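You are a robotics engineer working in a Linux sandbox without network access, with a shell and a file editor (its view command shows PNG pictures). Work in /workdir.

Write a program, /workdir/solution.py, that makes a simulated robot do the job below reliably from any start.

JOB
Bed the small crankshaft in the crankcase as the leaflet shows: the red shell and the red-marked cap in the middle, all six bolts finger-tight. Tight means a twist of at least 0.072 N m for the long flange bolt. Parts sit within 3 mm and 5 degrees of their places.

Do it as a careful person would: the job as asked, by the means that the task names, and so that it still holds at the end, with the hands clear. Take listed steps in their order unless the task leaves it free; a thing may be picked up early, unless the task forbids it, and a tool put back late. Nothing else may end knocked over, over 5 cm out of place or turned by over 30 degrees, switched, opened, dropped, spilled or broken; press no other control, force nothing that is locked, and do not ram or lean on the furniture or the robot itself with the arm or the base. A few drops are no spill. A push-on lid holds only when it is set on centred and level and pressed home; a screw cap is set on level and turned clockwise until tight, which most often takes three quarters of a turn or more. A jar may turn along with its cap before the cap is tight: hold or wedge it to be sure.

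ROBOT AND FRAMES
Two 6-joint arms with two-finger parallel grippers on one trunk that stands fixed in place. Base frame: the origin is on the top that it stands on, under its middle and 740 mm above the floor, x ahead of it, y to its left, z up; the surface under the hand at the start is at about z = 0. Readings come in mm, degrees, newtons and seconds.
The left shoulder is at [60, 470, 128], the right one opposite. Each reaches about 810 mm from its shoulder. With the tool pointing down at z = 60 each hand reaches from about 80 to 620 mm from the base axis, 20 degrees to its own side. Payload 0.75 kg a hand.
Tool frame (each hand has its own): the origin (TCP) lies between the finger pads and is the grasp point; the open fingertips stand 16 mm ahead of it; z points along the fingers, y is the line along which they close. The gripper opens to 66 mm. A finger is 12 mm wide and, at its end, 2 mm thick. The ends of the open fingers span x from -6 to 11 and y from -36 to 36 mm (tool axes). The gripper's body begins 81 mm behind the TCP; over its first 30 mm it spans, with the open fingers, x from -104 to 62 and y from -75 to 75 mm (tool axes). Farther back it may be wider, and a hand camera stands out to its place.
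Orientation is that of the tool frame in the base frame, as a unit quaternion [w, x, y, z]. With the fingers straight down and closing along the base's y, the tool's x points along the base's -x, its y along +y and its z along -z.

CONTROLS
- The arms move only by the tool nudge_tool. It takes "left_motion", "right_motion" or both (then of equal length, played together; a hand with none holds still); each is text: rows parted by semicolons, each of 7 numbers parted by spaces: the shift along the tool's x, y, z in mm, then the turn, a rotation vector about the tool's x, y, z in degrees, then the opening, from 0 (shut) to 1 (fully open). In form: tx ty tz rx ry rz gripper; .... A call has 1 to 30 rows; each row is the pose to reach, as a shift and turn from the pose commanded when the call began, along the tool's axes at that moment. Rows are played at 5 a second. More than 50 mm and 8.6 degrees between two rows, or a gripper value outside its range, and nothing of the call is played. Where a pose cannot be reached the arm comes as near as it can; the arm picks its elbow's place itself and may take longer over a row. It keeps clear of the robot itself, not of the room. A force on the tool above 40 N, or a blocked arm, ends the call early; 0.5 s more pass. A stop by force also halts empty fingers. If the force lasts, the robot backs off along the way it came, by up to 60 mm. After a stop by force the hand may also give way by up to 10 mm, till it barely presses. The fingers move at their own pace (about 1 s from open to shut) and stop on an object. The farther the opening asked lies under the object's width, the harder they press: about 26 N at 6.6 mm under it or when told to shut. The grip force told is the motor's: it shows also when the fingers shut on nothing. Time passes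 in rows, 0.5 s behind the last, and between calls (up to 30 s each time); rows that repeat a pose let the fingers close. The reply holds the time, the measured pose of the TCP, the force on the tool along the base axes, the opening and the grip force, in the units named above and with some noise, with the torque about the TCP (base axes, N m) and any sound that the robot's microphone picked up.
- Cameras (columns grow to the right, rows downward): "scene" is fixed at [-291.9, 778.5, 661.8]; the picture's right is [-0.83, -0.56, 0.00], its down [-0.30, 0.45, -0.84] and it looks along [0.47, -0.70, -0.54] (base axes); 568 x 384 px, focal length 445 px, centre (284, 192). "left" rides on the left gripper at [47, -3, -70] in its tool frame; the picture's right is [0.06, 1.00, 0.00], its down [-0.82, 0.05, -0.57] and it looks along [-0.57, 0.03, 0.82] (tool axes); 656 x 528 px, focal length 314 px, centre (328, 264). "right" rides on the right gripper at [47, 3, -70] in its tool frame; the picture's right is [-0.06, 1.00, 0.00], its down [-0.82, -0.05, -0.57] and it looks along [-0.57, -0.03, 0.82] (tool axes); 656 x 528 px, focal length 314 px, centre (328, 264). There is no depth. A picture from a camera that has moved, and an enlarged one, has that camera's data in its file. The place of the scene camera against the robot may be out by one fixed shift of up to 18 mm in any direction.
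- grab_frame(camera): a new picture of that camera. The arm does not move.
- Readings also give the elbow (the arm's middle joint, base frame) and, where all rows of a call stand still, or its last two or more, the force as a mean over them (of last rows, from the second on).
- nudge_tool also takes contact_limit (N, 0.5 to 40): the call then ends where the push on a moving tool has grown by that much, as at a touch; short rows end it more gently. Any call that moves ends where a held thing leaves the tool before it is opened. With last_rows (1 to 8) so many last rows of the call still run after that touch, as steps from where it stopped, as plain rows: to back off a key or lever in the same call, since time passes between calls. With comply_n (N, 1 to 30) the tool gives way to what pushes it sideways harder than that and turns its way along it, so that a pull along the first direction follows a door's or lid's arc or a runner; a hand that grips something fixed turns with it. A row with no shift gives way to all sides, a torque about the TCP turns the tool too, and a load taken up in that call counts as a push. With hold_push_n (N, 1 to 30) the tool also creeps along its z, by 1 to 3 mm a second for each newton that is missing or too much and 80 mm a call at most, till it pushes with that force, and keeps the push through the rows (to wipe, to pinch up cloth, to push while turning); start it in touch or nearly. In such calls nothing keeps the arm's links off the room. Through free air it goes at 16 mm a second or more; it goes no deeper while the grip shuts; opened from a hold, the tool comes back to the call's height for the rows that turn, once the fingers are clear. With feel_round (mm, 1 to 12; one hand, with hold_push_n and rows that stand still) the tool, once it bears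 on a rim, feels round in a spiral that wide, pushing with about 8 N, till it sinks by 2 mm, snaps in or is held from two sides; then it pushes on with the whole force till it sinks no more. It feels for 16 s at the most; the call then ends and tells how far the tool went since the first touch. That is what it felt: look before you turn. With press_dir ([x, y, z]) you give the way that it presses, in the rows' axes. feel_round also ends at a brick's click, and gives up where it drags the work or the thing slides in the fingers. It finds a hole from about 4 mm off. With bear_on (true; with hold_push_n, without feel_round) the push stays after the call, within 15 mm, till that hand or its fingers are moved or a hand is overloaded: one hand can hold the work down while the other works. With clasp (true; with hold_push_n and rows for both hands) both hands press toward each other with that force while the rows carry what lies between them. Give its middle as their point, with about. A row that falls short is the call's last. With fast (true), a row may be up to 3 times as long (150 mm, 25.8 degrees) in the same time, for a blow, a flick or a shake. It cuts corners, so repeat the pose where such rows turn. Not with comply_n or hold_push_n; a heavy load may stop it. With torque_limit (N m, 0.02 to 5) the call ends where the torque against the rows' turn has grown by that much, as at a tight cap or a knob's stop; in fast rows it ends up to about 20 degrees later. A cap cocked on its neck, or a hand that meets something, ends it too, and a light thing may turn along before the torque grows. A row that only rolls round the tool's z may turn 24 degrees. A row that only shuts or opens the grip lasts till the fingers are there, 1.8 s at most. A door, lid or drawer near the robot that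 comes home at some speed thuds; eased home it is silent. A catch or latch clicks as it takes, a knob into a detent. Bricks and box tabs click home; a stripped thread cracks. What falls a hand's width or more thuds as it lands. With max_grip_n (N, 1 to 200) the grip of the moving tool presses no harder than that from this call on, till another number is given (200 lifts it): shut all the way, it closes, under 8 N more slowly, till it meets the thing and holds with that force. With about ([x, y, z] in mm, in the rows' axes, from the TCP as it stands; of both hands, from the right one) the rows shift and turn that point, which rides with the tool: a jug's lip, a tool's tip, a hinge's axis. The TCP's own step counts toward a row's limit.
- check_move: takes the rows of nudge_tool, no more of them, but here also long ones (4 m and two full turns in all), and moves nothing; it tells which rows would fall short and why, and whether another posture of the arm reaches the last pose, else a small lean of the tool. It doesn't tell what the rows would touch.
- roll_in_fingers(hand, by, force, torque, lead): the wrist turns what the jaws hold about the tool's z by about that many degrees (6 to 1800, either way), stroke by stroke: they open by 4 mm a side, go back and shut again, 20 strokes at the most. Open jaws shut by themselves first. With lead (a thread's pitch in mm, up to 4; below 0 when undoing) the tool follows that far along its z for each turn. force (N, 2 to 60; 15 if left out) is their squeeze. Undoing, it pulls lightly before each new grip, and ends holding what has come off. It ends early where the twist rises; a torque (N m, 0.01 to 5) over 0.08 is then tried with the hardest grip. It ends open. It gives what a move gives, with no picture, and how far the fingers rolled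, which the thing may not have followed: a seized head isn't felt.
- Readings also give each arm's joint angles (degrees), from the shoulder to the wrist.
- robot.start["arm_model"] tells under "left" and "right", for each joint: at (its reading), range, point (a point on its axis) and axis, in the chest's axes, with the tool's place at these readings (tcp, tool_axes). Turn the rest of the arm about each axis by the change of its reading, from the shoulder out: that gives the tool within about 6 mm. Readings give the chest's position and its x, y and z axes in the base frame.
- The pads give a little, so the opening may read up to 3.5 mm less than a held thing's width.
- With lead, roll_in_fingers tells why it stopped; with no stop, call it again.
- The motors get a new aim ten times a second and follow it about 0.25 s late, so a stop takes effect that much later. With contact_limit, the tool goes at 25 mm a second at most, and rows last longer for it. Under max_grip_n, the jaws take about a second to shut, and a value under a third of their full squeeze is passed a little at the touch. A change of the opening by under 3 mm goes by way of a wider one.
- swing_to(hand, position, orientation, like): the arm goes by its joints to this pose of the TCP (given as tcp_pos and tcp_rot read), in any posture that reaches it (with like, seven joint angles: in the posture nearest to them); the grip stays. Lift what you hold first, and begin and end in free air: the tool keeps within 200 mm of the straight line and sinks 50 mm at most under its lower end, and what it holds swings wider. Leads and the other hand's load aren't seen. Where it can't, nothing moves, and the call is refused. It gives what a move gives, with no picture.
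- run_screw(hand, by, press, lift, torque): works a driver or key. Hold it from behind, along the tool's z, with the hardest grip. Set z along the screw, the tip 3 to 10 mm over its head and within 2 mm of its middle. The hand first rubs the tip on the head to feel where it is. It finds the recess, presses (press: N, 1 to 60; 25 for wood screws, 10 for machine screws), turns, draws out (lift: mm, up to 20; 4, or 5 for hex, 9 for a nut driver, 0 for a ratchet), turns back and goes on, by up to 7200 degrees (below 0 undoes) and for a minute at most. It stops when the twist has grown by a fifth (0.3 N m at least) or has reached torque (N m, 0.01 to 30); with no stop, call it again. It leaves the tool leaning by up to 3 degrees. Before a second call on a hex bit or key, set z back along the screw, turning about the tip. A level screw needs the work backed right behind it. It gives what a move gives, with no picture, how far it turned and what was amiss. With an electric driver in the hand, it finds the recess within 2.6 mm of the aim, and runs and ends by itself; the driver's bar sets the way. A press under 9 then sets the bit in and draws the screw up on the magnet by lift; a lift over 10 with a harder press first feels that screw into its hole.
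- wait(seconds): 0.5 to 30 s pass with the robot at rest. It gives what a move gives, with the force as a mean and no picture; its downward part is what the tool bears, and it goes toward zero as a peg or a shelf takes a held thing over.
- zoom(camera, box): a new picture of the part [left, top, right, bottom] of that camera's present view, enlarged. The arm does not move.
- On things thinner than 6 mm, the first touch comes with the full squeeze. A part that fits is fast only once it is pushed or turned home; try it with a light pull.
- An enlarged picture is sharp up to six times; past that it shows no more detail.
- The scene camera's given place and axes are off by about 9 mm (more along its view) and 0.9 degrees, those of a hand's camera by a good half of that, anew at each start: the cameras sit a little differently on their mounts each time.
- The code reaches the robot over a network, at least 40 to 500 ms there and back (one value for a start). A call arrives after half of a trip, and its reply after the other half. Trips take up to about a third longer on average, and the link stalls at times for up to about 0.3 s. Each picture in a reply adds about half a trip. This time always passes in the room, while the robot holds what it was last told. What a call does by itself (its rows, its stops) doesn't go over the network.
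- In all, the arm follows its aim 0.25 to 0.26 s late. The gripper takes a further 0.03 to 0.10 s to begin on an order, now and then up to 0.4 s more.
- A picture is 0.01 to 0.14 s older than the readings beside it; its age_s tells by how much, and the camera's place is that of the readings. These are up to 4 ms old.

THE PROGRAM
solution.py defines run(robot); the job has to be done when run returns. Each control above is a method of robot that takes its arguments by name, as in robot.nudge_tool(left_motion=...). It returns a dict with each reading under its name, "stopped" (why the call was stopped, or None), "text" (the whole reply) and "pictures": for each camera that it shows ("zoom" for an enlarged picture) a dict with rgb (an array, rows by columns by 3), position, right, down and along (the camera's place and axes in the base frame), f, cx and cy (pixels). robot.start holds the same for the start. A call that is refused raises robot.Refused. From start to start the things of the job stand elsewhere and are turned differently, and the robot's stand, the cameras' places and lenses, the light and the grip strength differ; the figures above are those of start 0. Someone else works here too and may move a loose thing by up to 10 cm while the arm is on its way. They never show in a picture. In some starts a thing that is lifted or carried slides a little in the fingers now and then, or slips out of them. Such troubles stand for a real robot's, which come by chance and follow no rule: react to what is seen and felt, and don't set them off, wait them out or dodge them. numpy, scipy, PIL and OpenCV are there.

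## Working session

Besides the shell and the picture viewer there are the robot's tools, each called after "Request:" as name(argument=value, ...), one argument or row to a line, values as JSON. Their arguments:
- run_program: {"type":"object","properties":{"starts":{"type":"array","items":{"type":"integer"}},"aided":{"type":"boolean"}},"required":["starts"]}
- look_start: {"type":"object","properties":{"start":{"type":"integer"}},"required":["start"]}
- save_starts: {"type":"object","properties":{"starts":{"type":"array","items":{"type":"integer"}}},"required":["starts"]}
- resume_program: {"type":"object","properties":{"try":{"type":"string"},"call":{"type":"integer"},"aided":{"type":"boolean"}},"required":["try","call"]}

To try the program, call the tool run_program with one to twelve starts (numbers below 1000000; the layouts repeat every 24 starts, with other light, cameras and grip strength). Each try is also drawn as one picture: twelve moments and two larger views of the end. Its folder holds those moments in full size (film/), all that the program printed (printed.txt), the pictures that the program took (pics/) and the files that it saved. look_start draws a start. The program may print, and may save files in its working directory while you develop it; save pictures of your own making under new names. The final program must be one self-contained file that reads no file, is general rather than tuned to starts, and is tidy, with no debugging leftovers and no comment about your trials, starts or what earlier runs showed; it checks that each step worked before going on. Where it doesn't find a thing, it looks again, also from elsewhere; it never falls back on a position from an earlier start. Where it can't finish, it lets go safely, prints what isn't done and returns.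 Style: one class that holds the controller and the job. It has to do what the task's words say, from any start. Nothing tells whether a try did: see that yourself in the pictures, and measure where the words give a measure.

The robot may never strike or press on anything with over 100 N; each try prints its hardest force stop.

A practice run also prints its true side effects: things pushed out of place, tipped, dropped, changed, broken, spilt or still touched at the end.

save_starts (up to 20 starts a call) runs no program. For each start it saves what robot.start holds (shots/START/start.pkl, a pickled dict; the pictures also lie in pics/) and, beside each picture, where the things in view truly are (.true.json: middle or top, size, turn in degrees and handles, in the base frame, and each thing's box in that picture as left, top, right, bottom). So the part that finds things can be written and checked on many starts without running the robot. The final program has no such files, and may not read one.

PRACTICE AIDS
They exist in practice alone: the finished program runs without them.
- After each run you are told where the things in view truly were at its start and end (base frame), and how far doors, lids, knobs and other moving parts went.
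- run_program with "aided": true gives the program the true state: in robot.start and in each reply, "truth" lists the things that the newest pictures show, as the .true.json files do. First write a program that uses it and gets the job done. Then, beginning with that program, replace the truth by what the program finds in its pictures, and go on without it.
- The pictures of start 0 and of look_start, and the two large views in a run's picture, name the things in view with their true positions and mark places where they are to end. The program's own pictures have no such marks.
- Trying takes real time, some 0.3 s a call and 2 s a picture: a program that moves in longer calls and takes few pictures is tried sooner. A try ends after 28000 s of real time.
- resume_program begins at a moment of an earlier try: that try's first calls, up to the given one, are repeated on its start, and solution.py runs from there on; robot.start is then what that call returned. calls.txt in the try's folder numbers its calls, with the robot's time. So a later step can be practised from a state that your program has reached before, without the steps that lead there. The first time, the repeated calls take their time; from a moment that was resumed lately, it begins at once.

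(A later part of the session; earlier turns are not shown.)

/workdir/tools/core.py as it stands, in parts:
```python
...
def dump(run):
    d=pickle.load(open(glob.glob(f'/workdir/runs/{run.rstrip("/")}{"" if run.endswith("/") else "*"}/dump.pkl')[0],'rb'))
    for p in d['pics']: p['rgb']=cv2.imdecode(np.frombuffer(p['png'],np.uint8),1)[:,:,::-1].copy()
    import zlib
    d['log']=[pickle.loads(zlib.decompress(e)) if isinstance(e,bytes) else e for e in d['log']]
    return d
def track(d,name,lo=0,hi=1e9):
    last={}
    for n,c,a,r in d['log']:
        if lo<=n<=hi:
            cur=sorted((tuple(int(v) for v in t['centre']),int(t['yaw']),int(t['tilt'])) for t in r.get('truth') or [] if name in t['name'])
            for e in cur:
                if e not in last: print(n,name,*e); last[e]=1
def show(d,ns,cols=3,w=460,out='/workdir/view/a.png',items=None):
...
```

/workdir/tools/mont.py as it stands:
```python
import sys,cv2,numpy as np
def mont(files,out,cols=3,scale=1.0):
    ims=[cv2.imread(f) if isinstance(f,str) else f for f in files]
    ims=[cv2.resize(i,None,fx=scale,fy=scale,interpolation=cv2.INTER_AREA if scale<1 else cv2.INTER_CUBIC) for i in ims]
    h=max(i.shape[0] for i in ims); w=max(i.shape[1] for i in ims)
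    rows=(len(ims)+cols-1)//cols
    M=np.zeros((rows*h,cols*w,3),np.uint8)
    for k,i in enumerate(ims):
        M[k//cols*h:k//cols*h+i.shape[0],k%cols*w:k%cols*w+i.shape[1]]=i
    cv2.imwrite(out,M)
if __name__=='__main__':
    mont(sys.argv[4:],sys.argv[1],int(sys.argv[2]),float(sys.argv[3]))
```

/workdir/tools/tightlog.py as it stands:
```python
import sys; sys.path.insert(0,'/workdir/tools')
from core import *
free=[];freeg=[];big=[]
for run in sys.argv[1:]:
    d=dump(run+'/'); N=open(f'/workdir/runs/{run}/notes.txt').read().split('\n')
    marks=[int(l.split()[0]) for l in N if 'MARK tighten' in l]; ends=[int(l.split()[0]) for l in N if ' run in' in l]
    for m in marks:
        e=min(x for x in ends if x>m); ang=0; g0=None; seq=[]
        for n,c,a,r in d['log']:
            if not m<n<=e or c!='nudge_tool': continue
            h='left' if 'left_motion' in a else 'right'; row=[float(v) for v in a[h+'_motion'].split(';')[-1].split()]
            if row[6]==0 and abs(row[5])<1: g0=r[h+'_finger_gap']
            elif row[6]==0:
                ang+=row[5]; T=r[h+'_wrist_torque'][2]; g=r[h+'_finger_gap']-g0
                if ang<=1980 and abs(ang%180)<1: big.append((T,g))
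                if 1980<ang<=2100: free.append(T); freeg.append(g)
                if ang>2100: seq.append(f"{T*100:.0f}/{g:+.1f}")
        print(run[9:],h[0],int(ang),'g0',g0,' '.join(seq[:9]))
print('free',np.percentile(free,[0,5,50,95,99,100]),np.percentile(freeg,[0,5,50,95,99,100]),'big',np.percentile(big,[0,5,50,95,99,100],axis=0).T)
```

Request:
run_program(
  starts=[3,35,13,45,42,4,43,37,14,30],
  aided=true,
)

```text
start 3: the program ran to its end; ended at 3096 s after 1627 calls; force stops 0; side effects: none; picture: runs/040_start3/film.png
truly, at the start (base frame, mm): small crankshaft middle [231.0, 415.0, 42.0], turned -65.0 degrees; copper bearing shell middle [39.0, 258.0, 21.0], turned -95.0 degrees; narrow main cap middle [207.0, -182.0, 14.0], turned -77.0 degrees; red bearing shell middle [29.0, 155.0, 21.0], turned -95.0 degrees; wide main cap middle [257.0, -88.0, 14.0], turned -109.0 degrees; copper bearing shell middle [34.0, 206.0, 21.0], turned -95.0 degrees; narrow main cap middle [202.0, -272.0, 14.0], turned -62.0 degrees; long flange bolt middle [61.0, -240.0, 29.0], turned -102.0 degrees; leaflet middle [460.0, 7.0, 133.0], turned -103.0 degrees; crankshaft holder middle [235.0, 406.0, 19.0], turned -65.0 degrees; long bolt holder middle [48.0, -190.0, 15.0], turned -102.0 degrees; shell holder middle [34.0, 206.0, 12.0], turned -95.0 degrees
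truly, at the end (base frame, mm): small crankshaft middle [160.0, 90.0, 72.0], turned -90.0 degrees; narrow main cap middle [160.0, 13.0, 86.0], turned -90.0 degrees; wide main cap middle [160.0, 80.0, 86.0], turned -89.0 degrees; narrow main cap middle [160.0, 146.0, 86.0], turned -90.0 degrees; long flange bolt middle [134.0, 14.0, 85.0], turned -106.0 degrees; long flange bolt middle [134.0, 80.0, 85.0], turned -104.0 degrees; long flange bolt middle [186.0, 80.0, 85.0], turned -165.0 degrees; long flange bolt middle [134.0, 146.0, 85.0], turned -104.0 degrees; long flange bolt middle [187.0, 146.0, 85.0], turned -107.0 degrees; crankshaft holder middle [235.0, 406.0, 19.0], turned -65.0 degrees; long bolt holder middle [48.0, -190.0, 15.0], turned -102.0 degrees; shell holder middle [34.0, 206.0, 12.0], turned -95.0 degrees; leaflet middle [460.0, 7.0, 133.0], turned -103.0 degrees
495 t988  standing narrow cap 0.0 [-1.6 4.0 -0.0 0.0 0.0 -3.0] at [201.1 -177.2 0.6]
495 t988 taken narrow cap False 66.0
499 t995  standing narrow cap 0.0 [-6.4 12.3 -0.0 0.0 0.0 -3.0] at [194.6 -170.2 0.6]
501 t997 taken narrow cap False 66.0
893 t1745 >> row 7 (left hand): the held thing left the tool; the commanded pose is now 
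894 t1746 taken bolt False 0.0
905 t1764 FOUND bolt [127.7 14.7 108.1] up [0.0 -0.0 1.0]
Done: the crankshaft is bedded and all six bolts are finger-tight.
real 2701 cpu 86 MB 258

start 35: the program ran to its end; ended at 2208 s after 1377 calls; force stops 0; side effects: none; picture: runs/040_start35/film.png
truly, at the start (base frame, mm): small crankshaft middle [47.0, -249.0, 42.0], turned 83.0 degrees; copper bearing shell middle [261.0, -265.0, 21.0], turned 110.0 degrees; narrow main cap middle [37.0, 295.0, 14.0], turned 100.0 degrees; red bearing shell middle [226.0, -167.0, 21.0], turned 110.0 degrees; wide main cap middle [65.0, 211.0, 14.0], turned 92.0 degrees; copper bearing shell middle [244.0, -216.0, 21.0], turned 110.0 degrees; narrow main cap middle [209.0, 245.0, 14.0], turned 54.0 degrees; long flange bolt middle [341.0, 151.0, 29.0], turned 89.0 degrees; long flange bolt middle [295.0, 151.0, 29.0], turned 89.0 degrees; long flange bolt middle [341.0, 197.0, 29.0], turned 89.0 degrees; long flange bolt middle [295.0, 197.0, 29.0], turned 89.0 degrees; long flange bolt middle [342.0, 243.0, 29.0], turned 89.0 degrees; long flange bolt middle [296.0, 243.0, 29.0], turned 89.0 degrees; shell holder middle [244.0, -216.0, 12.0], turned 110.0 degrees; long bolt holder middle [318.0, 197.0, 15.0], turned 89.0 degrees; crankshaft holder middle [48.0, -240.0, 19.0], turned 83.0 degrees
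truly, at the end (base frame, mm): small crankshaft middle [140.0, 11.0, 72.0], turned 90.0 degrees; narrow main cap middle [140.0, 86.0, 86.0], turned 89.0 degrees; wide main cap middle [140.0, 20.0, 86.0], turned 90.0 degrees; narrow main cap middle [140.0, -46.0, 86.0], turned 90.0 degrees; long flange bolt middle [114.0, 20.0, 85.0], turned 12.0 degrees; long flange bolt middle [167.0, 20.0, 85.0], turned 73.0 degrees; long flange bolt middle [113.0, -46.0, 85.0], turned 56.0 degrees; long flange bolt middle [114.0, 86.0, 85.0], turned 73.0 degrees; long flange bolt middle [166.0, -46.0, 85.0], turned 12.0 degrees; long flange bolt middle [167.0, 86.0, 85.0], turned 73.0 degrees; crankshaft holder middle [48.0, -240.0, 19.0], turned 83.0 degrees; shell holder middle [244.0, -215.0, 12.0], turned 110.0 degrees; long bolt holder middle [318.0, 197.0, 15.0], turned 88.0 degrees; leaflet middle [-189.0, 36.0, 133.0], turned 86.0 degrees
115 t242  held red shell 0.95 [-1.8 0.1 -4.7 -0.0 -0.7 -0.2]
178 t340  held copper shell 0.72 [-1.0 -0.0 -3.3 -0.0 -1.4 -0.0]
Done: the crankshaft is bedded and all six bolts are finger-tight.
real 1828 cpu 78 MB 258

start 13: the program ran to its end; ended at 2759 s after 1789 calls; force stops 0; side effects: none; picture: runs/040_start13/film.png
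truly, at the start (base frame, mm): small crankshaft middle [241.0, 391.0, 42.0], turned -117.0 degrees; copper bearing shell middle [16.0, 281.0, 21.0], turned -99.0 degrees; narrow main cap middle [305.0, -130.0, 14.0], turned -49.0 degrees; red bearing shell middle [-1.0, 178.0, 21.0], turned -99.0 degrees; wide main cap middle [187.0, -70.0, 14.0], turned -86.0 degrees; copper bearing shell middle [8.0, 229.0, 21.0], turned -99.0 degrees; narrow main cap middle [131.0, -247.0, 14.0], turned -74.0 degrees; long flange bolt middle [69.0, -89.0, 29.0], turned -92.0 degrees; long flange bolt middle [115.0, -91.0, 29.0], turned -92.0 degrees; long flange bolt middle [67.0, -135.0, 29.0], turned -92.0 degrees; long flange bolt middle [113.0, -137.0, 29.0], turned -92.0 degrees; long flange bolt middle [65.0, -181.0, 29.0], turned -92.0 degrees; long flange bolt middle [111.0, -183.0, 29.0], turned -92.0 degrees; leaflet middle [464.0, -31.0, 133.0], turned -92.0 degrees; crankshaft holder middle [237.0, 382.0, 19.0], turned -117.0 degrees; long bolt holder middle [90.0, -136.0, 15.0], turned -92.0 degrees
truly, at the end (base frame, mm): small crankshaft middle [160.0, 89.0, 72.0], turned -90.0 degrees; narrow main cap middle [160.0, 14.0, 86.0], turned -90.0 degrees; wide main cap middle [160.0, 80.0, 86.0], turned -90.0 degrees; narrow main cap middle [160.0, 146.0, 86.0], turned -90.0 degrees; long flange bolt middle [186.0, 14.0, 85.0], turned -164.0 degrees; long flange bolt middle [133.0, 14.0, 85.0], turned -124.0 degrees; long flange bolt middle [186.0, 80.0, 85.0], turned -106.0 degrees; long flange bolt middle [133.0, 80.0, 85.0], turned -105.0 degrees; long flange bolt middle [186.0, 146.0, 85.0], turned -106.0 degrees; long flange bolt middle [133.0, 146.0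, 85.0], turned -103.0 degrees; crankshaft holder middle [237.0, 382.0, 19.0], turned -117.0 degrees; shell holder middle [7.0, 228.0, 12.0], turned -99.0 degrees; long bolt holder middle [90.0, -137.0, 15.0], turned -92.0 degrees; leaflet middle [464.0, -31.0, 133.0], turned -92.0 degrees
175 t326 LEVEL copper shell -18.31
210 t384  held copper shell 0.84 [1.1 0.1 -2.9 0.1 -6.6 -0.0]
228 t410 LEVEL copper shell 10.54
261 t464 >> row 12 (left hand): the held thing left the tool; the commanded pose is now
262 t465 taken crankshaft False 0.0
273 t481 FOUND crankshaft [243.6 381.9 43.0] up [-0.0 -0.0 1.0]
294 t527  held crankshaft 0.86 [0.2 0.0 0.6 0.1 3.5 0.5]
515 t846 taken wide cap False 65.7
Done: the crankshaft is bedded and all six bolts are finger-tight.
real 2465 cpu 92 MB 259

start 45: the program ran to its end; ended at 2060 s after 1384 calls; force stops 0; side effects: none; picture: runs/040_start45/film.png
truly, at the start (base frame, mm): small crankshaft middle [202.0, 277.0, 42.0], turned -106.0 degrees; copper bearing shell middle [6.0, 285.0, 21.0], turned -93.0 degrees; narrow main cap middle [210.0, -279.0, 14.0], turned -64.0 degrees; red bearing shell middle [1.0, 181.0, 21.0], turned -93.0 degrees; wide main cap middle [204.0, -184.0, 14.0], turned -104.0 degrees; copper bearing shell middle [3.0, 233.0, 21.0], turned -93.0 degrees; narrow main cap middle [201.0, -391.0, 14.0], turned -102.0 degrees; long flange bolt middle [63.0, -176.0, 29.0], turned -107.0 degrees; long flange bolt middle [107.0, -189.0, 29.0], turned -107.0 degrees; long flange bolt middle [50.0, -220.0, 29.0], turned -107.0 degrees; long flange bolt middle [94.0, -233.0, 29.0], turned -107.0 degrees; long flange bolt middle [36.0, -263.0, 29.0], turned -107.0 degrees; long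 flange bolt middle [80.0, -277.0, 29.0], turned -107.0 degrees; leaflet middle [422.0, -83.0, 133.0], turned -75.0 degrees; crankshaft holder middle [200.0, 268.0, 19.0], turned -106.0 degrees; long bolt holder middle [72.0, -226.0, 15.0], turned -107.0 degrees
truly, at the end (base frame, mm): small crankshaft middle [160.0, -11.0, 72.0], turned -90.0 degrees; narrow main cap middle [160.0, 46.0, 86.0], turned -90.0 degrees; wide main cap middle [160.0, -20.0, 86.0], turned -90.0 degrees; narrow main cap middle [160.0, -87.0, 86.0], turned -90.0 degrees; long flange bolt middle [134.0, -20.0, 85.0], turned -106.0 degrees; long flange bolt middle [187.0, -20.0, 85.0], turned -107.0 degrees; long flange bolt middle [133.0, 46.0, 85.0], turned -105.0 degrees; long flange bolt middle [186.0, 46.0, 85.0], turned -147.0 degrees; long flange bolt middle [134.0, -86.0, 85.0], turned -107.0 degrees; long flange bolt middle [187.0, -86.0, 85.0], turned -124.0 degrees; crankshaft holder middle [199.0, 268.0, 19.0], turned -106.0 degrees; long bolt holder middle [72.0, -226.0, 15.0], turned -107.0 degrees; shell holder middle [4.0, 234.0, 12.0], turned -93.0 degrees; leaflet middle [422.0, -83.0, 133.0], turned -75.0 degrees
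114 t223 LEVEL red shell -17.82
134 t252 LEVEL red shell -35.52
153 t279 LEVEL red shell -35.82
343 t563 DRAG True
343 t563 taken narrow cap False 65.9
Done: the crankshaft is bedded and all six bolts are finger-tight.
real 1691 cpu 70 MB 258

start 42: the program ran to its end; ended at 2552 s after 1517 calls; force stops 0; side effects: none; picture: runs/040_start42/film.png
truly, at the start (base frame, mm): small crankshaft middle [201.0, 326.0, 42.0], turned -105.0 degrees; copper bearing shell middle [-8.0, 265.0, 21.0], turned -84.0 degrees; narrow main cap middle [322.0, -266.0, 14.0], turned -119.0 degrees; red bearing shell middle [3.0, 161.0, 21.0], turned -84.0 degrees; wide main cap middle [181.0, -228.0, 14.0], turned -107.0 degrees; copper bearing shell middle [-2.0, 213.0, 21.0], turned -84.0 degrees; narrow main cap middle [115.0, -356.0, 14.0], turned -97.0 degrees; long flange bolt middle [13.0, -197.0, 29.0], turned -59.0 degrees; long flange bolt middle [52.0, -173.0, 29.0], turned -59.0 degrees; long flange bolt middle [36.0, -236.0, 29.0], turned -59.0 degrees; long flange bolt middle [76.0, -213.0, 29.0], turned -59.0 degrees; long flange bolt middle [60.0, -276.0, 29.0], turned -59.0 degrees; long flange bolt middle [99.0, -252.0, 29.0], turned -59.0 degrees; crankshaft holder middle [199.0, 317.0, 19.0], turned -105.0 degrees; grey bench bin middle [590.0, 450.0, 38.0], turned -94.0 degrees
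truly, at the end (base frame, mm): small crankshaft middle [160.0, -11.0, 72.0], turned -90.0 degrees; narrow main cap middle [160.0, 46.0, 86.0], turned -90.0 degrees; wide main cap middle [160.0, -20.0, 86.0], turned -91.0 degrees; narrow main cap middle [160.0, -86.0, 86.0], turned -90.0 degrees; long flange bolt middle [187.0, -20.0, 85.0], turned -47.0 degrees; long flange bolt middle [134.0, -20.0, 85.0], turned -47.0 degrees; long flange bolt middle [186.0, 46.0, 85.0], turned -44.0 degrees; long flange bolt middle [133.0, 46.0, 85.0], turned -47.0 degrees; long flange bolt middle [187.0, -86.0, 85.0], turned -46.0 degrees; long flange bolt middle [134.0, -86.0, 85.0], turned -107.0 degrees; crankshaft holder middle [199.0, 317.0, 19.0], turned -105.0 degrees; long bolt holder middle [56.0, -224.0, 15.0], turned -59.0 degrees; shell holder middle [-3.0, 212.0, 12.0], turned -84.0 degrees; leaflet middle [405.0, 85.0, 133.0], turned -99.0 degrees
320 t586 DRAG True
320 t586 taken narrow cap False 65.8
341 t627 DRAG True
341 t627 taken narrow cap False 65.8
363 t668 DRAG True
363 t668 taken narrow cap False 66.0
382 t706 DRAG True
382 t706 taken narrow cap False 66.1
402 t743 DRAG True
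402 t743 taken narrow cap False 65.7
Done: the crankshaft is bedded and all six bolts are finger-tight.
real 2214 cpu 73 MB 260

start 4: the program ran to its end; ended at 2038 s after 1369 calls; force stops 0; side effects: none; picture: runs/040_start4/film.png
truly, at the start (base frame, mm): small crankshaft middle [210.0, 255.0, 42.0], turned -103.0 degrees; copper bearing shell middle [61.0, 310.0, 21.0], turned -120.0 degrees; narrow main cap middle [226.0, -237.0, 14.0], turned -83.0 degrees; red bearing shell middle [9.0, 220.0, 21.0], turned -120.0 degrees; wide main cap middle [228.0, -172.0, 14.0], turned -68.0 degrees; copper bearing shell middle [35.0, 265.0, 21.0], turned -120.0 degrees; narrow main cap middle [278.0, -371.0, 14.0], turned -115.0 degrees; long flange bolt middle [54.0, -261.0, 29.0], turned -65.0 degrees; long flange bolt middle [116.0, -283.0, 29.0], turned -65.0 degrees; long flange bolt middle [94.0, -344.0, 29.0], turned -65.0 degrees; long flange bolt middle [135.0, -324.0, 29.0], turned -65.0 degrees; crankshaft holder middle [208.0, 246.0, 19.0], turned -103.0 degrees; long bolt holder middle [95.0, -293.0, 15.0], turned -65.0 degrees; grey bench bin middle [590.0, 450.0, 38.0], turned -94.0 degrees; leaflet middle [450.0, -66.0, 133.0], turned -105.0 degrees
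truly, at the end (base frame, mm): small crankshaft middle [160.0, -10.0, 72.0], turned -90.0 degrees; narrow main cap middle [160.0, 46.0, 86.0], turned -90.0 degrees; wide main cap middle [160.0, -20.0, 86.0], turned -90.0 degrees; narrow main cap middle [160.0, -86.0, 86.0], turned -90.0 degrees; long flange bolt middle [187.0, -20.0, 85.0], turned -107.0 degrees; long flange bolt middle [134.0, -20.0, 85.0], turned -106.0 degrees; long flange bolt middle [186.0, 46.0, 85.0], turned -107.0 degrees; long flange bolt middle [133.0, 46.0, 85.0], turned -167.0 degrees; long flange bolt middle [187.0, -86.0, 85.0], turned -167.0 degrees; long bolt holder middle [98.0, -280.0, 15.0], turned -67.0 degrees; crankshaft holder middle [208.0, 246.0, 19.0], turned -103.0 degrees; shell holder middle [34.0, 264.0, 12.0], turned -120.0 degrees; leaflet middle [450.0, -66.0, 133.0], turned -105.0 degrees
173 t305 SLID shell holder [8.0 -12.7 0.0 0.0 0.0 -20.0] True
173 t305 taken copper shell False 65.6
235 t404  held copper shell 0.73 [2.7 0.0 -3.5 0.0 -4.5 -0.0]
280 t473 SLID shell holder [-12.4 8.8 0.0 0.0 0.0 19.5] True
500 t784 SLID bolt holder [-10.3 -10.9 0.0 0.0 0.0 0.0] True
500 t784 taken bolt False 65.9
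Done: the crankshaft is bedded and all six bolts are finger-tight.
real 1691 cpu 76 MB 258

start 43: the program ran to its end; ended at 3116 s after 1862 calls; force stops 0; side effects: none; picture: runs/040_start43/film.png
truly, at the start (base frame, mm): small crankshaft middle [255.0, 417.0, 42.0], turned -96.0 degrees; copper bearing shell middle [118.0, 353.0, 21.0], turned -106.0 degrees; narrow main cap middle [260.0, -197.0, 14.0], turned -86.0 degrees; red bearing shell middle [88.0, 253.0, 21.0], turned -106.0 degrees; wide main cap middle [277.0, -57.0, 14.0], turned -62.0 degrees; copper bearing shell middle [103.0, 303.0, 21.0], turned -106.0 degrees; narrow main cap middle [116.0, -286.0, 14.0], turned -107.0 degrees; long flange bolt middle [102.0, -100.0, 29.0], turned -124.0 degrees; long flange bolt middle [140.0, -125.0, 29.0], turned -124.0 degrees; long flange bolt middle [76.0, -138.0, 29.0], turned -124.0 degrees; long flange bolt middle [114.0, -164.0, 29.0], turned -124.0 degrees; long flange bolt middle [51.0, -176.0, 29.0], turned -124.0 degrees; long flange bolt middle [89.0, -202.0, 29.0], turned -124.0 degrees; leaflet middle [463.0, -11.0, 133.0], turned -94.0 degrees; long bolt holder middle [95.0, -151.0, 15.0], turned -124.0 degrees; crankshaft holder middle [254.0, 407.0, 19.0], turned -96.0 degrees
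truly, at the end (base frame, mm): small crankshaft middle [160.0, 89.0, 72.0], turned -90.0 degrees; narrow main cap middle [160.0, 14.0, 86.0], turned -91.0 degrees; wide main cap middle [160.0, 80.0, 86.0], turned -89.0 degrees; narrow main cap middle [160.0, 147.0, 86.0], turned -90.0 degrees; long flange bolt middle [134.0, 14.0, 85.0], turned -164.0 degrees; long flange bolt middle [187.0, 14.0, 85.0], turned -165.0 degrees; long flange bolt middle [133.0, 80.0, 85.0], turned 134.0 degrees; long flange bolt middle [186.0, 80.0, 85.0], turned -166.0 degrees; long flange bolt middle [133.0, 146.0, 85.0], turned -166.0 degrees; long flange bolt middle [186.0, 146.0, 85.0], turned -165.0 degrees; shell holder middle [103.0, 306.0, 12.0], turned -107.0 degrees; long bolt holder middle [95.0, -150.0, 15.0], turned -124.0 degrees; crankshaft holder middle [254.0, 407.0, 19.0], turned -96.0 degrees; leaflet middle [463.0, -11.0, 133.0], turned -94.0 degrees
204 t355 SLID shell holder [22.9 -19.4 0.0 0.0 0.0 -20.0] True
204 t355 taken copper shell False 65.9
317 t556 SLID shell holder [-28.0 10.5 0.0 0.0 0.0 19.5] True
Done: the crankshaft is bedded and all six bolts are finger-tight.
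real 2740 cpu 93 MB 259

start 37: the program ran to its end; ended at 2376 s after 1571 calls; force stops 0; side effects: none; picture: runs/040_start37/film.png
truly, at the start (base frame, mm): small crankshaft middle [241.0, 391.0, 42.0], turned -117.0 degrees; copper bearing shell middle [16.0, 281.0, 21.0], turned -99.0 degrees; narrow main cap middle [305.0, -130.0, 14.0], turned -49.0 degrees; red bearing shell middle [-1.0, 178.0, 21.0], turned -99.0 degrees; wide main cap middle [187.0, -70.0, 14.0], turned -86.0 degrees; copper bearing shell middle [8.0, 229.0, 21.0], turned -99.0 degrees; narrow main cap middle [131.0, -247.0, 14.0], turned -74.0 degrees; long flange bolt middle [69.0, -89.0, 29.0], turned -92.0 degrees; long flange bolt middle [115.0, -91.0, 29.0], turned -92.0 degrees; long flange bolt middle [67.0, -135.0, 29.0], turned -92.0 degrees; long flange bolt middle [113.0, -137.0, 29.0], turned -92.0 degrees; long flange bolt middle [65.0, -181.0, 29.0], turned -92.0 degrees; long flange bolt middle [111.0, -183.0, 29.0], turned -92.0 degrees; leaflet middle [464.0, -31.0, 133.0], turned -92.0 degrees; long bolt holder middle [90.0, -136.0, 15.0], turned -92.0 degrees; crankshaft holder middle [237.0, 382.0, 19.0], turned -117.0 degrees
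truly, at the end (base frame, mm): small crankshaft middle [160.0, 89.0, 72.0], turned -90.0 degrees; narrow main cap middle [160.0, 14.0, 86.0], turned -91.0 degrees; wide main cap middle [160.0, 80.0, 86.0], turned -90.0 degrees; narrow main cap middle [160.0, 146.0, 86.0], turned -90.0 degrees; long flange bolt middle [186.0, 14.0, 85.0], turned -107.0 degrees; long flange bolt middle [133.0, 14.0, 85.0], turned -105.0 degrees; long flange bolt middle [186.0, 80.0, 85.0], turned -108.0 degrees; long flange bolt middle [133.0, 80.0, 85.0], turned -108.0 degrees; long flange bolt middle [186.0, 146.0, 85.0], turned -108.0 degrees; long flange bolt middle [133.0, 146.0, 85.0], turned -167.0 degrees; crankshaft holder middle [237.0, 382.0, 19.0], turned -117.0 degrees; shell holder middle [8.0, 229.0, 12.0], turned -100.0 degrees; long bolt holder middle [90.0, -133.0, 15.0], turned -93.0 degrees; leaflet middle [464.0, -31.0, 133.0], turned -92.0 degrees
Done: the crankshaft is bedded and all six bolts are finger-tight.
real 1944 cpu 80 MB 258

start 14: the program ran to its end; ended at 2561 s after 1753 calls; force stops 0; side effects: none; picture: runs/040_start14/film.png
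truly, at the start (base frame, mm): small crankshaft middle [200.0, 296.0, 42.0], turned -91.0 degrees; copper bearing shell middle [113.0, 354.0, 21.0], turned -119.0 degrees; narrow main cap middle [94.0, -141.0, 14.0], turned -97.0 degrees; wide main cap middle [218.0, -178.0, 14.0], turned -98.0 degrees; narrow main cap middle [170.0, -290.0, 14.0], turned -85.0 degrees; long flange bolt middle [-1.0, -220.0, 29.0], turned -79.0 degrees; long flange bolt middle [44.0, -211.0, 29.0], turned -79.0 degrees; long flange bolt middle [8.0, -265.0, 29.0], turned -79.0 degrees; long flange bolt middle [53.0, -256.0, 29.0], turned -79.0 degrees; long flange bolt middle [17.0, -310.0, 29.0], turned -79.0 degrees; long flange bolt middle [62.0, -301.0, 29.0], turned -79.0 degrees; grey bench bin middle [590.0, 500.0, 38.0], turned -94.0 degrees; crankshaft holder middle [200.0, 286.0, 19.0], turned -91.0 degrees; leaflet middle [417.0, -90.0, 133.0], turned -88.0 degrees; shell holder middle [88.0, 309.0, 12.0], turned -119.0 degrees
truly, at the end (base frame, mm): small crankshaft middle [160.0, 39.0, 72.0], turned -90.0 degrees; narrow main cap middle [160.0, -36.0, 86.0], turned -91.0 degrees; wide main cap middle [160.0, 30.0, 86.0], turned -90.0 degrees; narrow main cap middle [160.0, 96.0, 86.0], turned -90.0 degrees; long flange bolt middle [186.0, 30.0, 85.0], turned -107.0 degrees; long flange bolt middle [134.0, 30.0, 85.0], turned -106.0 degrees; long flange bolt middle [187.0, -36.0, 85.0], turned -107.0 degrees; long flange bolt middle [134.0, -36.0, 85.0], turned -108.0 degrees; long flange bolt middle [186.0, 96.0, 85.0], turned -146.0 degrees; long flange bolt middle [134.0, 96.0, 85.0], turned -168.0 degrees; crankshaft holder middle [200.0, 286.0, 19.0],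 turned -91.0 degrees; shell holder middle [89.0, 311.0, 12.0], turned -119.0 degrees; long bolt holder middle [30.0, -260.0, 15.0], turned -79.0 degrees; leaflet middle [417.0, -90.0, 133.0], turned -88.0 degrees
173 t282 SLID shell holder [8.3 -28.8 0.0 0.0 0.0 -20.0] True
173 t282 taken copper shell False 65.7
207 t334  held copper shell 0.86 [1.7 0.0 -3.3 0.1 -4.5 -0.1]
292 t460 SLID shell holder [-16.8 28.3 0.0 0.0 0.0 20.3] True
380 t589 taken narrow cap False 66.1
384 t593  standing narrow cap 0.0 [1.1 -6.1 -0.0 0.0 -0.0 3.0] at [169.2 -295.6 0.5]
386 t595 taken narrow cap False 66.1
713 t1057  hole [1.5 -0.0 0.0]
757 t1120 >> row 8 (left hand): the held thing left the tool; the commanded pose is now 
758 t1121 taken bolt False 0.0
769 t1136 FOUND bolt [133.3 30.9 108.0] up [0.0 -0.0 1.0]
Done: the crankshaft is bedded and all six bolts are finger-tight.
real 2245 cpu 87 MB 258

start 30: the program ran to its end; ended at 2331 s after 1424 calls; force stops 0; side effects: none; picture: runs/040_start30/film.png
truly, at the start (base frame, mm): small crankshaft middle [195.0, 285.0, 42.0], turned -78.0 degrees; copper bearing shell middle [19.0, 243.0, 21.0], turned -61.0 degrees; narrow main cap middle [184.0, -198.0, 14.0], turned -62.0 degrees; red bearing shell middle [70.0, 153.0, 21.0], turned -61.0 degrees; wide main cap middle [272.0, -191.0, 14.0], turned -93.0 degrees; copper bearing shell middle [44.0, 198.0, 21.0], turned -61.0 degrees; narrow main cap middle [204.0, -271.0, 14.0], turned -110.0 degrees; long flange bolt middle [36.0, -202.0, 29.0], turned -111.0 degrees; long flange bolt middle [79.0, -219.0, 29.0], turned -111.0 degrees; long flange bolt middle [19.0, -245.0, 29.0], turned -111.0 degrees; long flange bolt middle [62.0, -262.0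, 29.0], turned -111.0 degrees; long flange bolt middle [2.0, -288.0, 29.0], turned -111.0 degrees; long flange bolt middle [45.0, -305.0, 29.0], turned -111.0 degrees; crankshaft holder middle [197.0, 275.0, 19.0], turned -78.0 degrees; leaflet middle [477.0, -72.0, 133.0], turned -76.0 degrees; grey bench bin middle [590.0, 450.0, 38.0], turned -94.0 degrees
truly, at the end (base frame, mm): small crankshaft middle [160.0, -11.0, 72.0], turned -90.0 degrees; narrow main cap middle [160.0, 46.0, 86.0], turned -89.0 degrees; wide main cap middle [160.0, -20.0, 86.0], turned -90.0 degrees; narrow main cap middle [160.0, -86.0, 86.0], turned -90.0 degrees; long flange bolt middle [134.0, -20.0, 85.0], turned -106.0 degrees; long flange bolt middle [187.0, -20.0, 85.0], turned -145.0 degrees; long flange bolt middle [133.0, 46.0, 85.0], turned -126.0 degrees; long flange bolt middle [186.0, 46.0, 85.0], turned -103.0 degrees; long flange bolt middle [134.0, -86.0, 85.0], turned -128.0 degrees; long flange bolt middle [187.0, -86.0, 85.0], turned -106.0 degrees; crankshaft holder middle [197.0, 275.0, 19.0], turned -78.0 degrees; long bolt holder middle [40.0, -254.0, 15.0], turned -111.0 degrees; shell holder middle [44.0, 197.0, 12.0], turned -61.0 degrees; leaflet middle [477.0, -72.0, 133.0], turned -76.0 degrees
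Done: the crankshaft is bedded and all six bolts are finger-tight.
real 1911 cpu 84 MB 258
```

```bash
cd /workdir && sed -n 1,75p runs/040_start45/notes.txt | cut -c1-150 | tail -55; ls runs/040_start45
```

```text
114 t223 INSPECT red shell [0.0 0.0 0.0] 0.9 [-0.0 0.1 0.0 -0.0 -17.8 0.1]
114 t223 LEVEL red shell -17.82
119 t231   settle True 3 [-0.1 -0.1 0.0 -0.0 -0.0 -0.1] z 109.67
128 t244   settle False 8 [-0.3 0.0 -1.0 0.2 0.0 -0.0] z 87.67
128 t244  let go at [18.8 -0.1 0.7] gap 0.0 F [-1.4, 2.4, 1.8]
134 t252  case [0.1 0.2 -0.2 -0.1 0.1 -0.0]
134 t252 INSPECT red shell [0.0 0.0 0.0] 0.9 [-0.1 -0.5 -0.0 -0.0 -35.5 0.0]
134 t252 LEVEL red shell -35.52
138 t258   settle True 2 [-0.5 0.3 0.6 0.1 0.2 0.0] z 109.67
147 t271   settle False 8 [-0.3 -0.8 -1.1 -0.2 0.1 0.0] z 87.67
147 t271  let go at [18.8 0.9 0.8] gap 0.0 F [-3.0, 8.1, -0.8]
153 t279  case [0.0 0.3 -0.3 -0.1 0.1 -0.0]
153 t279 INSPECT red shell [0.0 0.0 0.0] 0.88 [-0.1 -0.5 -0.0 -0.1 -35.8 0.0]
153 t279 LEVEL red shell -35.82
155 t283   settle True 0 [0.0 0.2 -1.0 0.3 -0.0 -0.0] z 109.67
164 t296   settle False 8 [0.2 -0.1 -1.0 0.1 -0.1 -0.0] z 87.67
164 t296  let go at [18.3 0.1 0.8] gap 0.0 F [-0.4, 3.3, 1.0]
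170 t304  case [0.1 0.3 -0.1 -0.1 0.1 -0.0]
170 t304 INSPECT red shell [0.0 0.0 0.0] 0.9 [-0.1 -0.5 -0.0 -0.1 -35.5 0.0]
170 t304 MARK install copper shell
170 t304 TAKE left copper shell [5.5 286.2 30.4]
175 t313  standing shell holder 0.93 [-0.3 1.0 1.6 0.1 0.0 0.1] at [2.3 235.3 2.0]
179 t317  standing copper shell 0.81 [0.4 -0.7 -0.0 -0.0 0.0 0.3] at [5.5 286.5 31.0]
182 t322   settle True 1 [-0.2 0.3 -0.3 -0.1 0.0 0.3] z 44.02
184 t325   settle True 1 [0.2 0.3 0.4 0.0 -0.1 0.1] z 28.02
187 t331  grasp True 17.4
187 t331 taken copper shell True 17.4
192 t342  held copper shell 0.86 [-0.7 0.0 0.0 0.0 -0.1 0.1]
192 t342  case [0.1 0.5 0.0 0.1 -0.0 -0.1]
202 t354   settle True 9 [0.1 0.1 1.0 0.1 0.0 -0.0] z 80.6
206 t360  let go at [1.0 -65.6 -19.1] gap 18.1 F [0.9, -3.9, 1.8]
212 t368  case [0.2 0.5 -0.1 0.0 0.0 -0.0]
212 t368 INSPECT copper shell [0.0 -66.0 0.0] 0.99 [-0.0 0.1 -0.0 -0.0 -2.3 0.1]
212 t368 MARK install copper shell
212 t368 TAKE left copper shell [2.3 235.3 31.0]
217 t378  standing shell holder 0.87 [0.1 0.2 1.7 -0.0 0.0 0.0] at [2.5 235.5 2.7]
221 t382  standing copper shell 0.88 [-0.2 -1.0 0.0 0.0 -0.0 0.2] at [2.2 234.5 31.4]
223 t385   settle True 0 [-0.1 0.3 0.0 -0.2 0.1 -0.1] z 44.39
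239 t405   settle True 15 [0.3 -0.2 0.4 -0.0 -0.0 -0.2] z 28.39
242 t411  grasp True 17.1
242 t411 taken copper shell True 17.1
247 t420  held copper shell 0.79 [-0.6 -0.0 -0.0 -0.0 0.1 -0.1]
247 t420  case [0.2 0.1 -0.1 -0.0 0.2 0.1]
254 t429   settle True 6 [-0.1 -0.3 0.6 -0.0 0.0 0.1] z 80.52
258 t435  let go at [0.3 66.0 -20.1] gap 18.1 F [-0.4, 2.7, -0.8]
264 t443  case [0.4 0.2 0.0 -0.0 0.1 -0.0]
264 t443 INSPECT copper shell [0.0 66.0 0.0] 0.93 [-0.0 0.1 -0.0 0.0 -0.6 0.0]
264 t443 MARK install crankshaft
264 t443 TAKE left crankshaft [199.2 267.4 42.6]
269 t451  standing crankshaft holder 0.8 [0.2 0.9 -0.9 -0.1 0.1 0.1] at [199.7 268.2 -0.3]
273 t455  standing crankshaft 0.8 [0.1 -0.5 -0.1 -0.1 0.0 0.0] at [199.7 267.7 41.7]
283 t469   settle True 8 [-0.3 -0.0 -0.4 0.0 0.1 -0.0] z 83.73
287 t475   settle True 3 [-0.3 -0.3 0.4 0.0 -0.1 -0.1] z 67.73
290 t480  grasp True 41.3
290 t480 taken crankshaft True 41.3
calls.txt
dump.pkl
film
film.png
notes.txt
pics
printed.txt
solution.py
```

```bash
cd /workdir && python3 tools/tightlog.py 040_start{3,35,13,45,42,4,43,37,14,30} 2>&1 | cut -c1-130
```

```text
3 l 2178 g0 12.1 11/+0.0 11/+0.0 11/+0.0 32/+0.1 -3/+0.1
3 l 2240 g0 12.3 9/+0.0 11/+0.0 9/+0.0 6/+0.0 12/+0.0 17/+0.0 35/+0.1
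3 l 2180 g0 11.6 14/+0.0 11/+0.0 14/+0.0 28/+0.0
3 l 2180 g0 12.3 13/+0.0 12/+0.0 14/+0.0 28/+0.1
3 l 2180 g0 12.3 5/+0.0 12/+0.0 14/+0.0 30/+0.1
3 l 2180 g0 12.3 8/+0.0 7/+0.0 5/+0.0 28/+0.5
35 r 2238 g0 11.6 13/+0.0 14/+0.0 8/+0.0 7/+0.0 16/+0.0 12/+0.0 40/+0.5 1/+0.5
35 r 2198 g0 11.9 13/+0.0 14/+0.0 4/+0.0 18/+0.0 40/+0.2 -3/+0.2
35 l 2240 g0 11.9 13/+0.0 11/+0.0 14/+0.0 13/+0.0 10/+0.0 14/+0.0 40/+0.0
35 l 2180 g0 11.6 16/-0.1 17/-0.1 13/-0.1 32/+0.0
35 l 2178 g0 11.9 11/+0.0 12/+0.0 13/+0.0 38/+0.1 -4/+0.1
35 l 2178 g0 11.7 14/+0.0 15/+0.0 18/+0.0 34/+0.0 3/+0.0
13 l 2178 g0 11.8 13/-0.1 10/-0.1 14/-0.1 32/+0.1 9/+0.1
13 l 2178 g0 12.0 12/+0.0 16/+0.0 16/+0.0 38/+0.1 9/+0.1
13 l 2240 g0 12.1 17/+0.0 14/+0.0 13/+0.0 12/+0.0 9/+0.0 13/+0.0 36/+0.0
13 l 2178 g0 12.1 14/+0.0 15/+0.0 16/+0.0 29/+0.1 -4/+0.1
13 l 2180 g0 12.2 15/+0.0 10/+0.0 19/+0.0 30/+0.1
13 l 2198 g0 11.7 8/+0.0 10/+0.0 10/+0.0 15/+0.0 39/+0.2 0/+0.2
45 r 2178 g0 12.1 12/+0.0 11/+0.0 12/+0.0 35/+0.0 3/+0.0
45 l 2180 g0 12.3 12/+0.0 11/+0.0 18/+0.0 34/+0.1
45 r 2178 g0 12.0 13/+0.0 12/+0.0 15/+0.0 34/+0.3 7/+0.3
45 r 2198 g0 12.2 7/+0.0 8/+0.0 10/+0.0 13/+0.0 33/+0.2 -2/+0.2
45 l 2220 g0 12.1 8/-0.1 12/-0.1 15/-0.1 8/+0.0 8/+0.0 30/+0.0
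45 r 2180 g0 12.3 6/+0.0 14/+0.0 11/+0.0 35/+0.1
42 r 2178 g0 11.7 15/+0.0 5/+0.0 12/+0.0 34/+0.1 3/+0.1
42 l 2180 g0 11.6 13/+0.0 13/+0.0 11/+0.0 31/+0.0
42 r 2180 g0 11.8 13/+0.0 9/+0.0 16/+0.0 36/+0.1
42 r 2240 g0 11.8 10/+0.0 9/+0.0 6/+0.0 12/+0.0 13/+0.0 11/+0.0 32/+0.1
42 l 2178 g0 11.9 13/+0.0 15/+0.0 16/+0.0 34/+0.0 -8/+0.0
42 r 2178 g0 11.8 9/+0.0 11/+0.0 12/+0.0 37/+0.1 -6/+0.1
4 r 2178 g0 11.9 16/+0.0 13/+0.0 18/+0.0 34/+0.1 -4/+0.1
4 l 2238 g0 11.8 10/+0.0 16/+0.0 15/+0.0 10/+0.0 15/+0.0 19/+0.0 41/+0.0 2/+0.0
4 r 2180 g0 12.1 10/+0.0 11/+0.0 13/+0.0 33/+0.1
4 r 2178 g0 11.8 14/+0.0 11/+0.0 17/+0.0 40/+0.3 0/+0.3
4 l 2178 g0 11.8 15/+0.0 11/+0.0 14/+0.0 39/+0.0 -5/+0.0
4 r 2180 g0 11.8 11/+0.0 9/+0.0 15/+0.0 33/+0.1
43 l 2178 g0 11.7 9/+0.0 9/+0.0 10/+0.0 30/+0.1 -3/+0.1
43 l 2180 g0 12.0 12/+0.0 7/+0.0 13/+0.0 37/+0.2
43 l 2180 g0 12.2 7/+0.0 9/+0.0 12/+0.0 31/+0.4
43 l 2180 g0 11.8 9/-0.1 11/-0.1 7/-0.1 29/+0.1
43 l 2238 g0 12.3 10/+0.0 10/+0.0 10/+0.0 11/+0.0 10/+0.0 8/+0.0 40/-0.1 2/-0.1
43 l 2180 g0 11.9 7/+0.0 10/+0.0 17/+0.0 28/+0.1
37 l 2178 g0 11.8 9/+0.0 8/+0.0 14/+0.0 29/+0.0 -17/+0.0
37 l 2178 g0 11.4 13/+0.0 16/-0.1 18/-0.1 34/+0.0 0/+0.0
37 l 2238 g0 11.9 14/+0.0 9/+0.0 10/+0.0 10/+0.0 9/+0.0 10/+0.0 41/+0.1 -14/+0.1
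37 l 2178 g0 11.5 14/+0.0 12/+0.0 11/+0.0 41/+0.1 2/+0.1
37 l 2178 g0 12.0 15/-0.1 15/-0.1 15/-0.1 39/+0.0 0/+0.0
37 l 2178 g0 11.8 12/+0.0 16/+0.0 16/+0.0 40/+0.1 2/+0.1
14 l 2178 g0 11.4 6/+0.0 10/+0.0 13/+0.0 33/+0.1 2/+0.1
14 r 2178 g0 11.9 11/+0.0 12/+0.0 19/+0.0 34/+0.1 -1/+0.1
14 l 2240 g0 11.7 11/-0.1 14/-0.1 14/-0.1 15/+0.0 10/+0.0 14/+0.0 39/+0.1
14 l 2178 g0 11.9 10/+0.0 14/+0.0 15/+0.0 39/+0.1 -1/+0.1
14 r 2178 g0 11.7 9/+0.0 13/+0.0 10/+0.0 37/+0.1 -4/+0.1
14 l 2218 g0 11.9 11/-0.1 13/-0.1 11/-0.1 15/+0.0 10/+0.0 36/+0.1 0/-0.1
30 r 2198 g0 12.1 10/+0.0 13/+0.0 9/+0.0 17/+0.0 40/-0.1 3/-0.1
30 l 2200 g0 12.2 13/+0.0 13/+0.0 14/+0.0 16/+0.0 42/+0.1
30 r 2180 g0 12.0 15/+0.0 12/+0.0 13/+0.0 42/+0.1
30 r 2180 g0 12.2 10/+0.0 17/+0.0 15/+0.0 36/+0.1
30 l 2180 g0 12.0 13/-0.1 14/-0.1 10/-0.1 32/+0.1
30 r 2220 g0 11.9 10/+0.0 16/+0.0 10/+0.0 18/+0.0 23/+0.0 44/+0.1
free [0.03 0.07 0.11 0.16 0.17 0.18] [-0.1 -0.1  0.   0.   0.   0. ] big [[ 0.02  0.06  0.11  0.15  0.16  0.17]
 [-0.1  -0.1   0.    0.    0.    0.1 ]]
```

```bash
cd /workdir && sed -n 10,22p runs/040_start45/notes.txt | cut -c1-150; grep -n -A6 "LEVEL" runs/040_start13/notes.txt | cut -c1-140; python3 -c "
import sys; sys.path.insert(0,'tools')
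from core import *
d=dump('040_start45/')
track(d,'red bearing',0,700)
track(d,'crankshaft',280,700)
show(d,[97,114,134,153],cols=2,w=656)
"
```

```text
87 t181  standing shell holder 0.94 [-0.5 -0.0 0.5 -0.1 0.0 -0.2] at [2.6 234.3 0.8]
91 t184  standing red shell 0.8 [0.6 0.1 0.0 -0.0 -0.0 0.3] at [0.3 182.5 30.4]
94 t189   settle True 1 [0.2 -0.3 -0.1 -0.0 -0.0 0.0] z 43.42
95 t192   settle True 0 [-0.0 0.1 -0.3 0.0 -0.0 0.3] z 27.42
98 t197  grasp True 21.2
98 t197 taken red shell True 21.2
103 t207  held red shell 0.81 [-1.4 -0.1 -1.9 -0.1 -1.9 -0.0]
103 t207  case [0.2 0.2 -0.2 -0.0 0.1 -0.0]
104 t209   settle True 0 [0.3 0.1 0.2 0.3 0.0 0.0] z 80.38
108 t215  let go at [0.9 0.1 -19.5] gap 22.0 F [0.6, -3.2, -0.3]
114 t223  case [0.1 0.2 -0.1 -0.1 0.2 -0.0]
114 t223 INSPECT red shell [0.0 0.0 0.0] 0.9 [-0.0 0.1 0.0 -0.0 -17.8 0.1]
114 t223 LEVEL red shell -17.82
36:175 t326 LEVEL copper shell -18.31
37-177 t330   settle True 0 [-0.2 -0.4 -0.0 0.1 -0.1 0.3] z 109.7
38-182 t339   settle True 4 [-0.3 -0.4 -0.4 -0.2 0.1 0.3] z 87.7
39-182 t339  let go at [18.8 -65.5 0.1] gap 0.0 F [-0.5, 5.1, -1.0]
40-188 t347  case [-0.4 -0.3 0.6 0.1 0.0 -0.0]
41-188 t347 INSPECT copper shell [0.0 -66.0 0.0] 1.0 [-0.1 0.0 0.0 -0.0 -5.0 0.0]
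42-188 t347 MARK install copper shell
--
56:228 t410 LEVEL copper shell 10.54
57-231 t416   settle True 1 [0.3 0.1 1.0 -0.1 -0.1 0.2] z 109.7
58-232 t419   settle True 0 [0.3 -0.0 -0.2 -0.3 -0.2 0.1] z 87.7
59-232 t419  let go at [-18.9 66.1 -0.1] gap 0.0 F [1.5, -4.3, 4.5]
60-238 t428  case [0.1 0.2 0.1 0.0 -0.0 0.1]
61-238 t428 INSPECT copper shell [0.0 66.0 0.0] 0.94 [0.1 0.0 0.0 0.0 -0.6 0.0]
62-238 t428 MARK install crankshaft
1 red bearing (1, 181, 21) -93 0
96 red bearing (1, 182, 21) -93 0
98 red bearing (0, 181, 62) -93 0
99 red bearing (0, 182, 184) -93 0
100 red bearing (159, -19, 184) -90 1
101 red bearing (159, -20, 91) -90 1
104 red bearing (160, -20, 72) -90 1
105 red bearing (160, -20, 65) -90 1
106 red bearing (162, -20, 64) -90 14
120 red bearing (161, -20, 64) -90 4
121 red bearing (160, -20, 63) -90 0
280 crankshaft (200, 268, 19) -106 0
280 crankshaft (202, 277, 42) -106 0
288 crankshaft (199, 268, 19) -106 0
290 crankshaft (202, 277, 84) -106 0
291 crankshaft (202, 278, 166) -106 0
292 crankshaft (158, -9, 167) -90 0
293 crankshaft (160, -10, 119) -90 0
294 crankshaft (160, -12, 119) -90 0
296 crankshaft (160, -12, 102) -90 0
297 crankshaft (161, -11, 102) -90 0
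298 crankshaft (160, -10, 102) -90 0
299 crankshaft (160, -11, 103) -90 0
300 crankshaft (160, -11, 102) -90 0
304 crankshaft (159, -10, 81) -90 0
307 crankshaft (160, -10, 78) -90 0
308 crankshaft (159, -10, 78) -90 0
309 crankshaft (159, -10, 77) -90 0
310 crankshaft (160, -11, 76) -90 0
311 crankshaft (160, -10, 74) -90 0
312 crankshaft (160, -10, 75) -90 0
314 crankshaft (160, -11, 75) -90 0
315 crankshaft (160, -11, 72) -90 0
```

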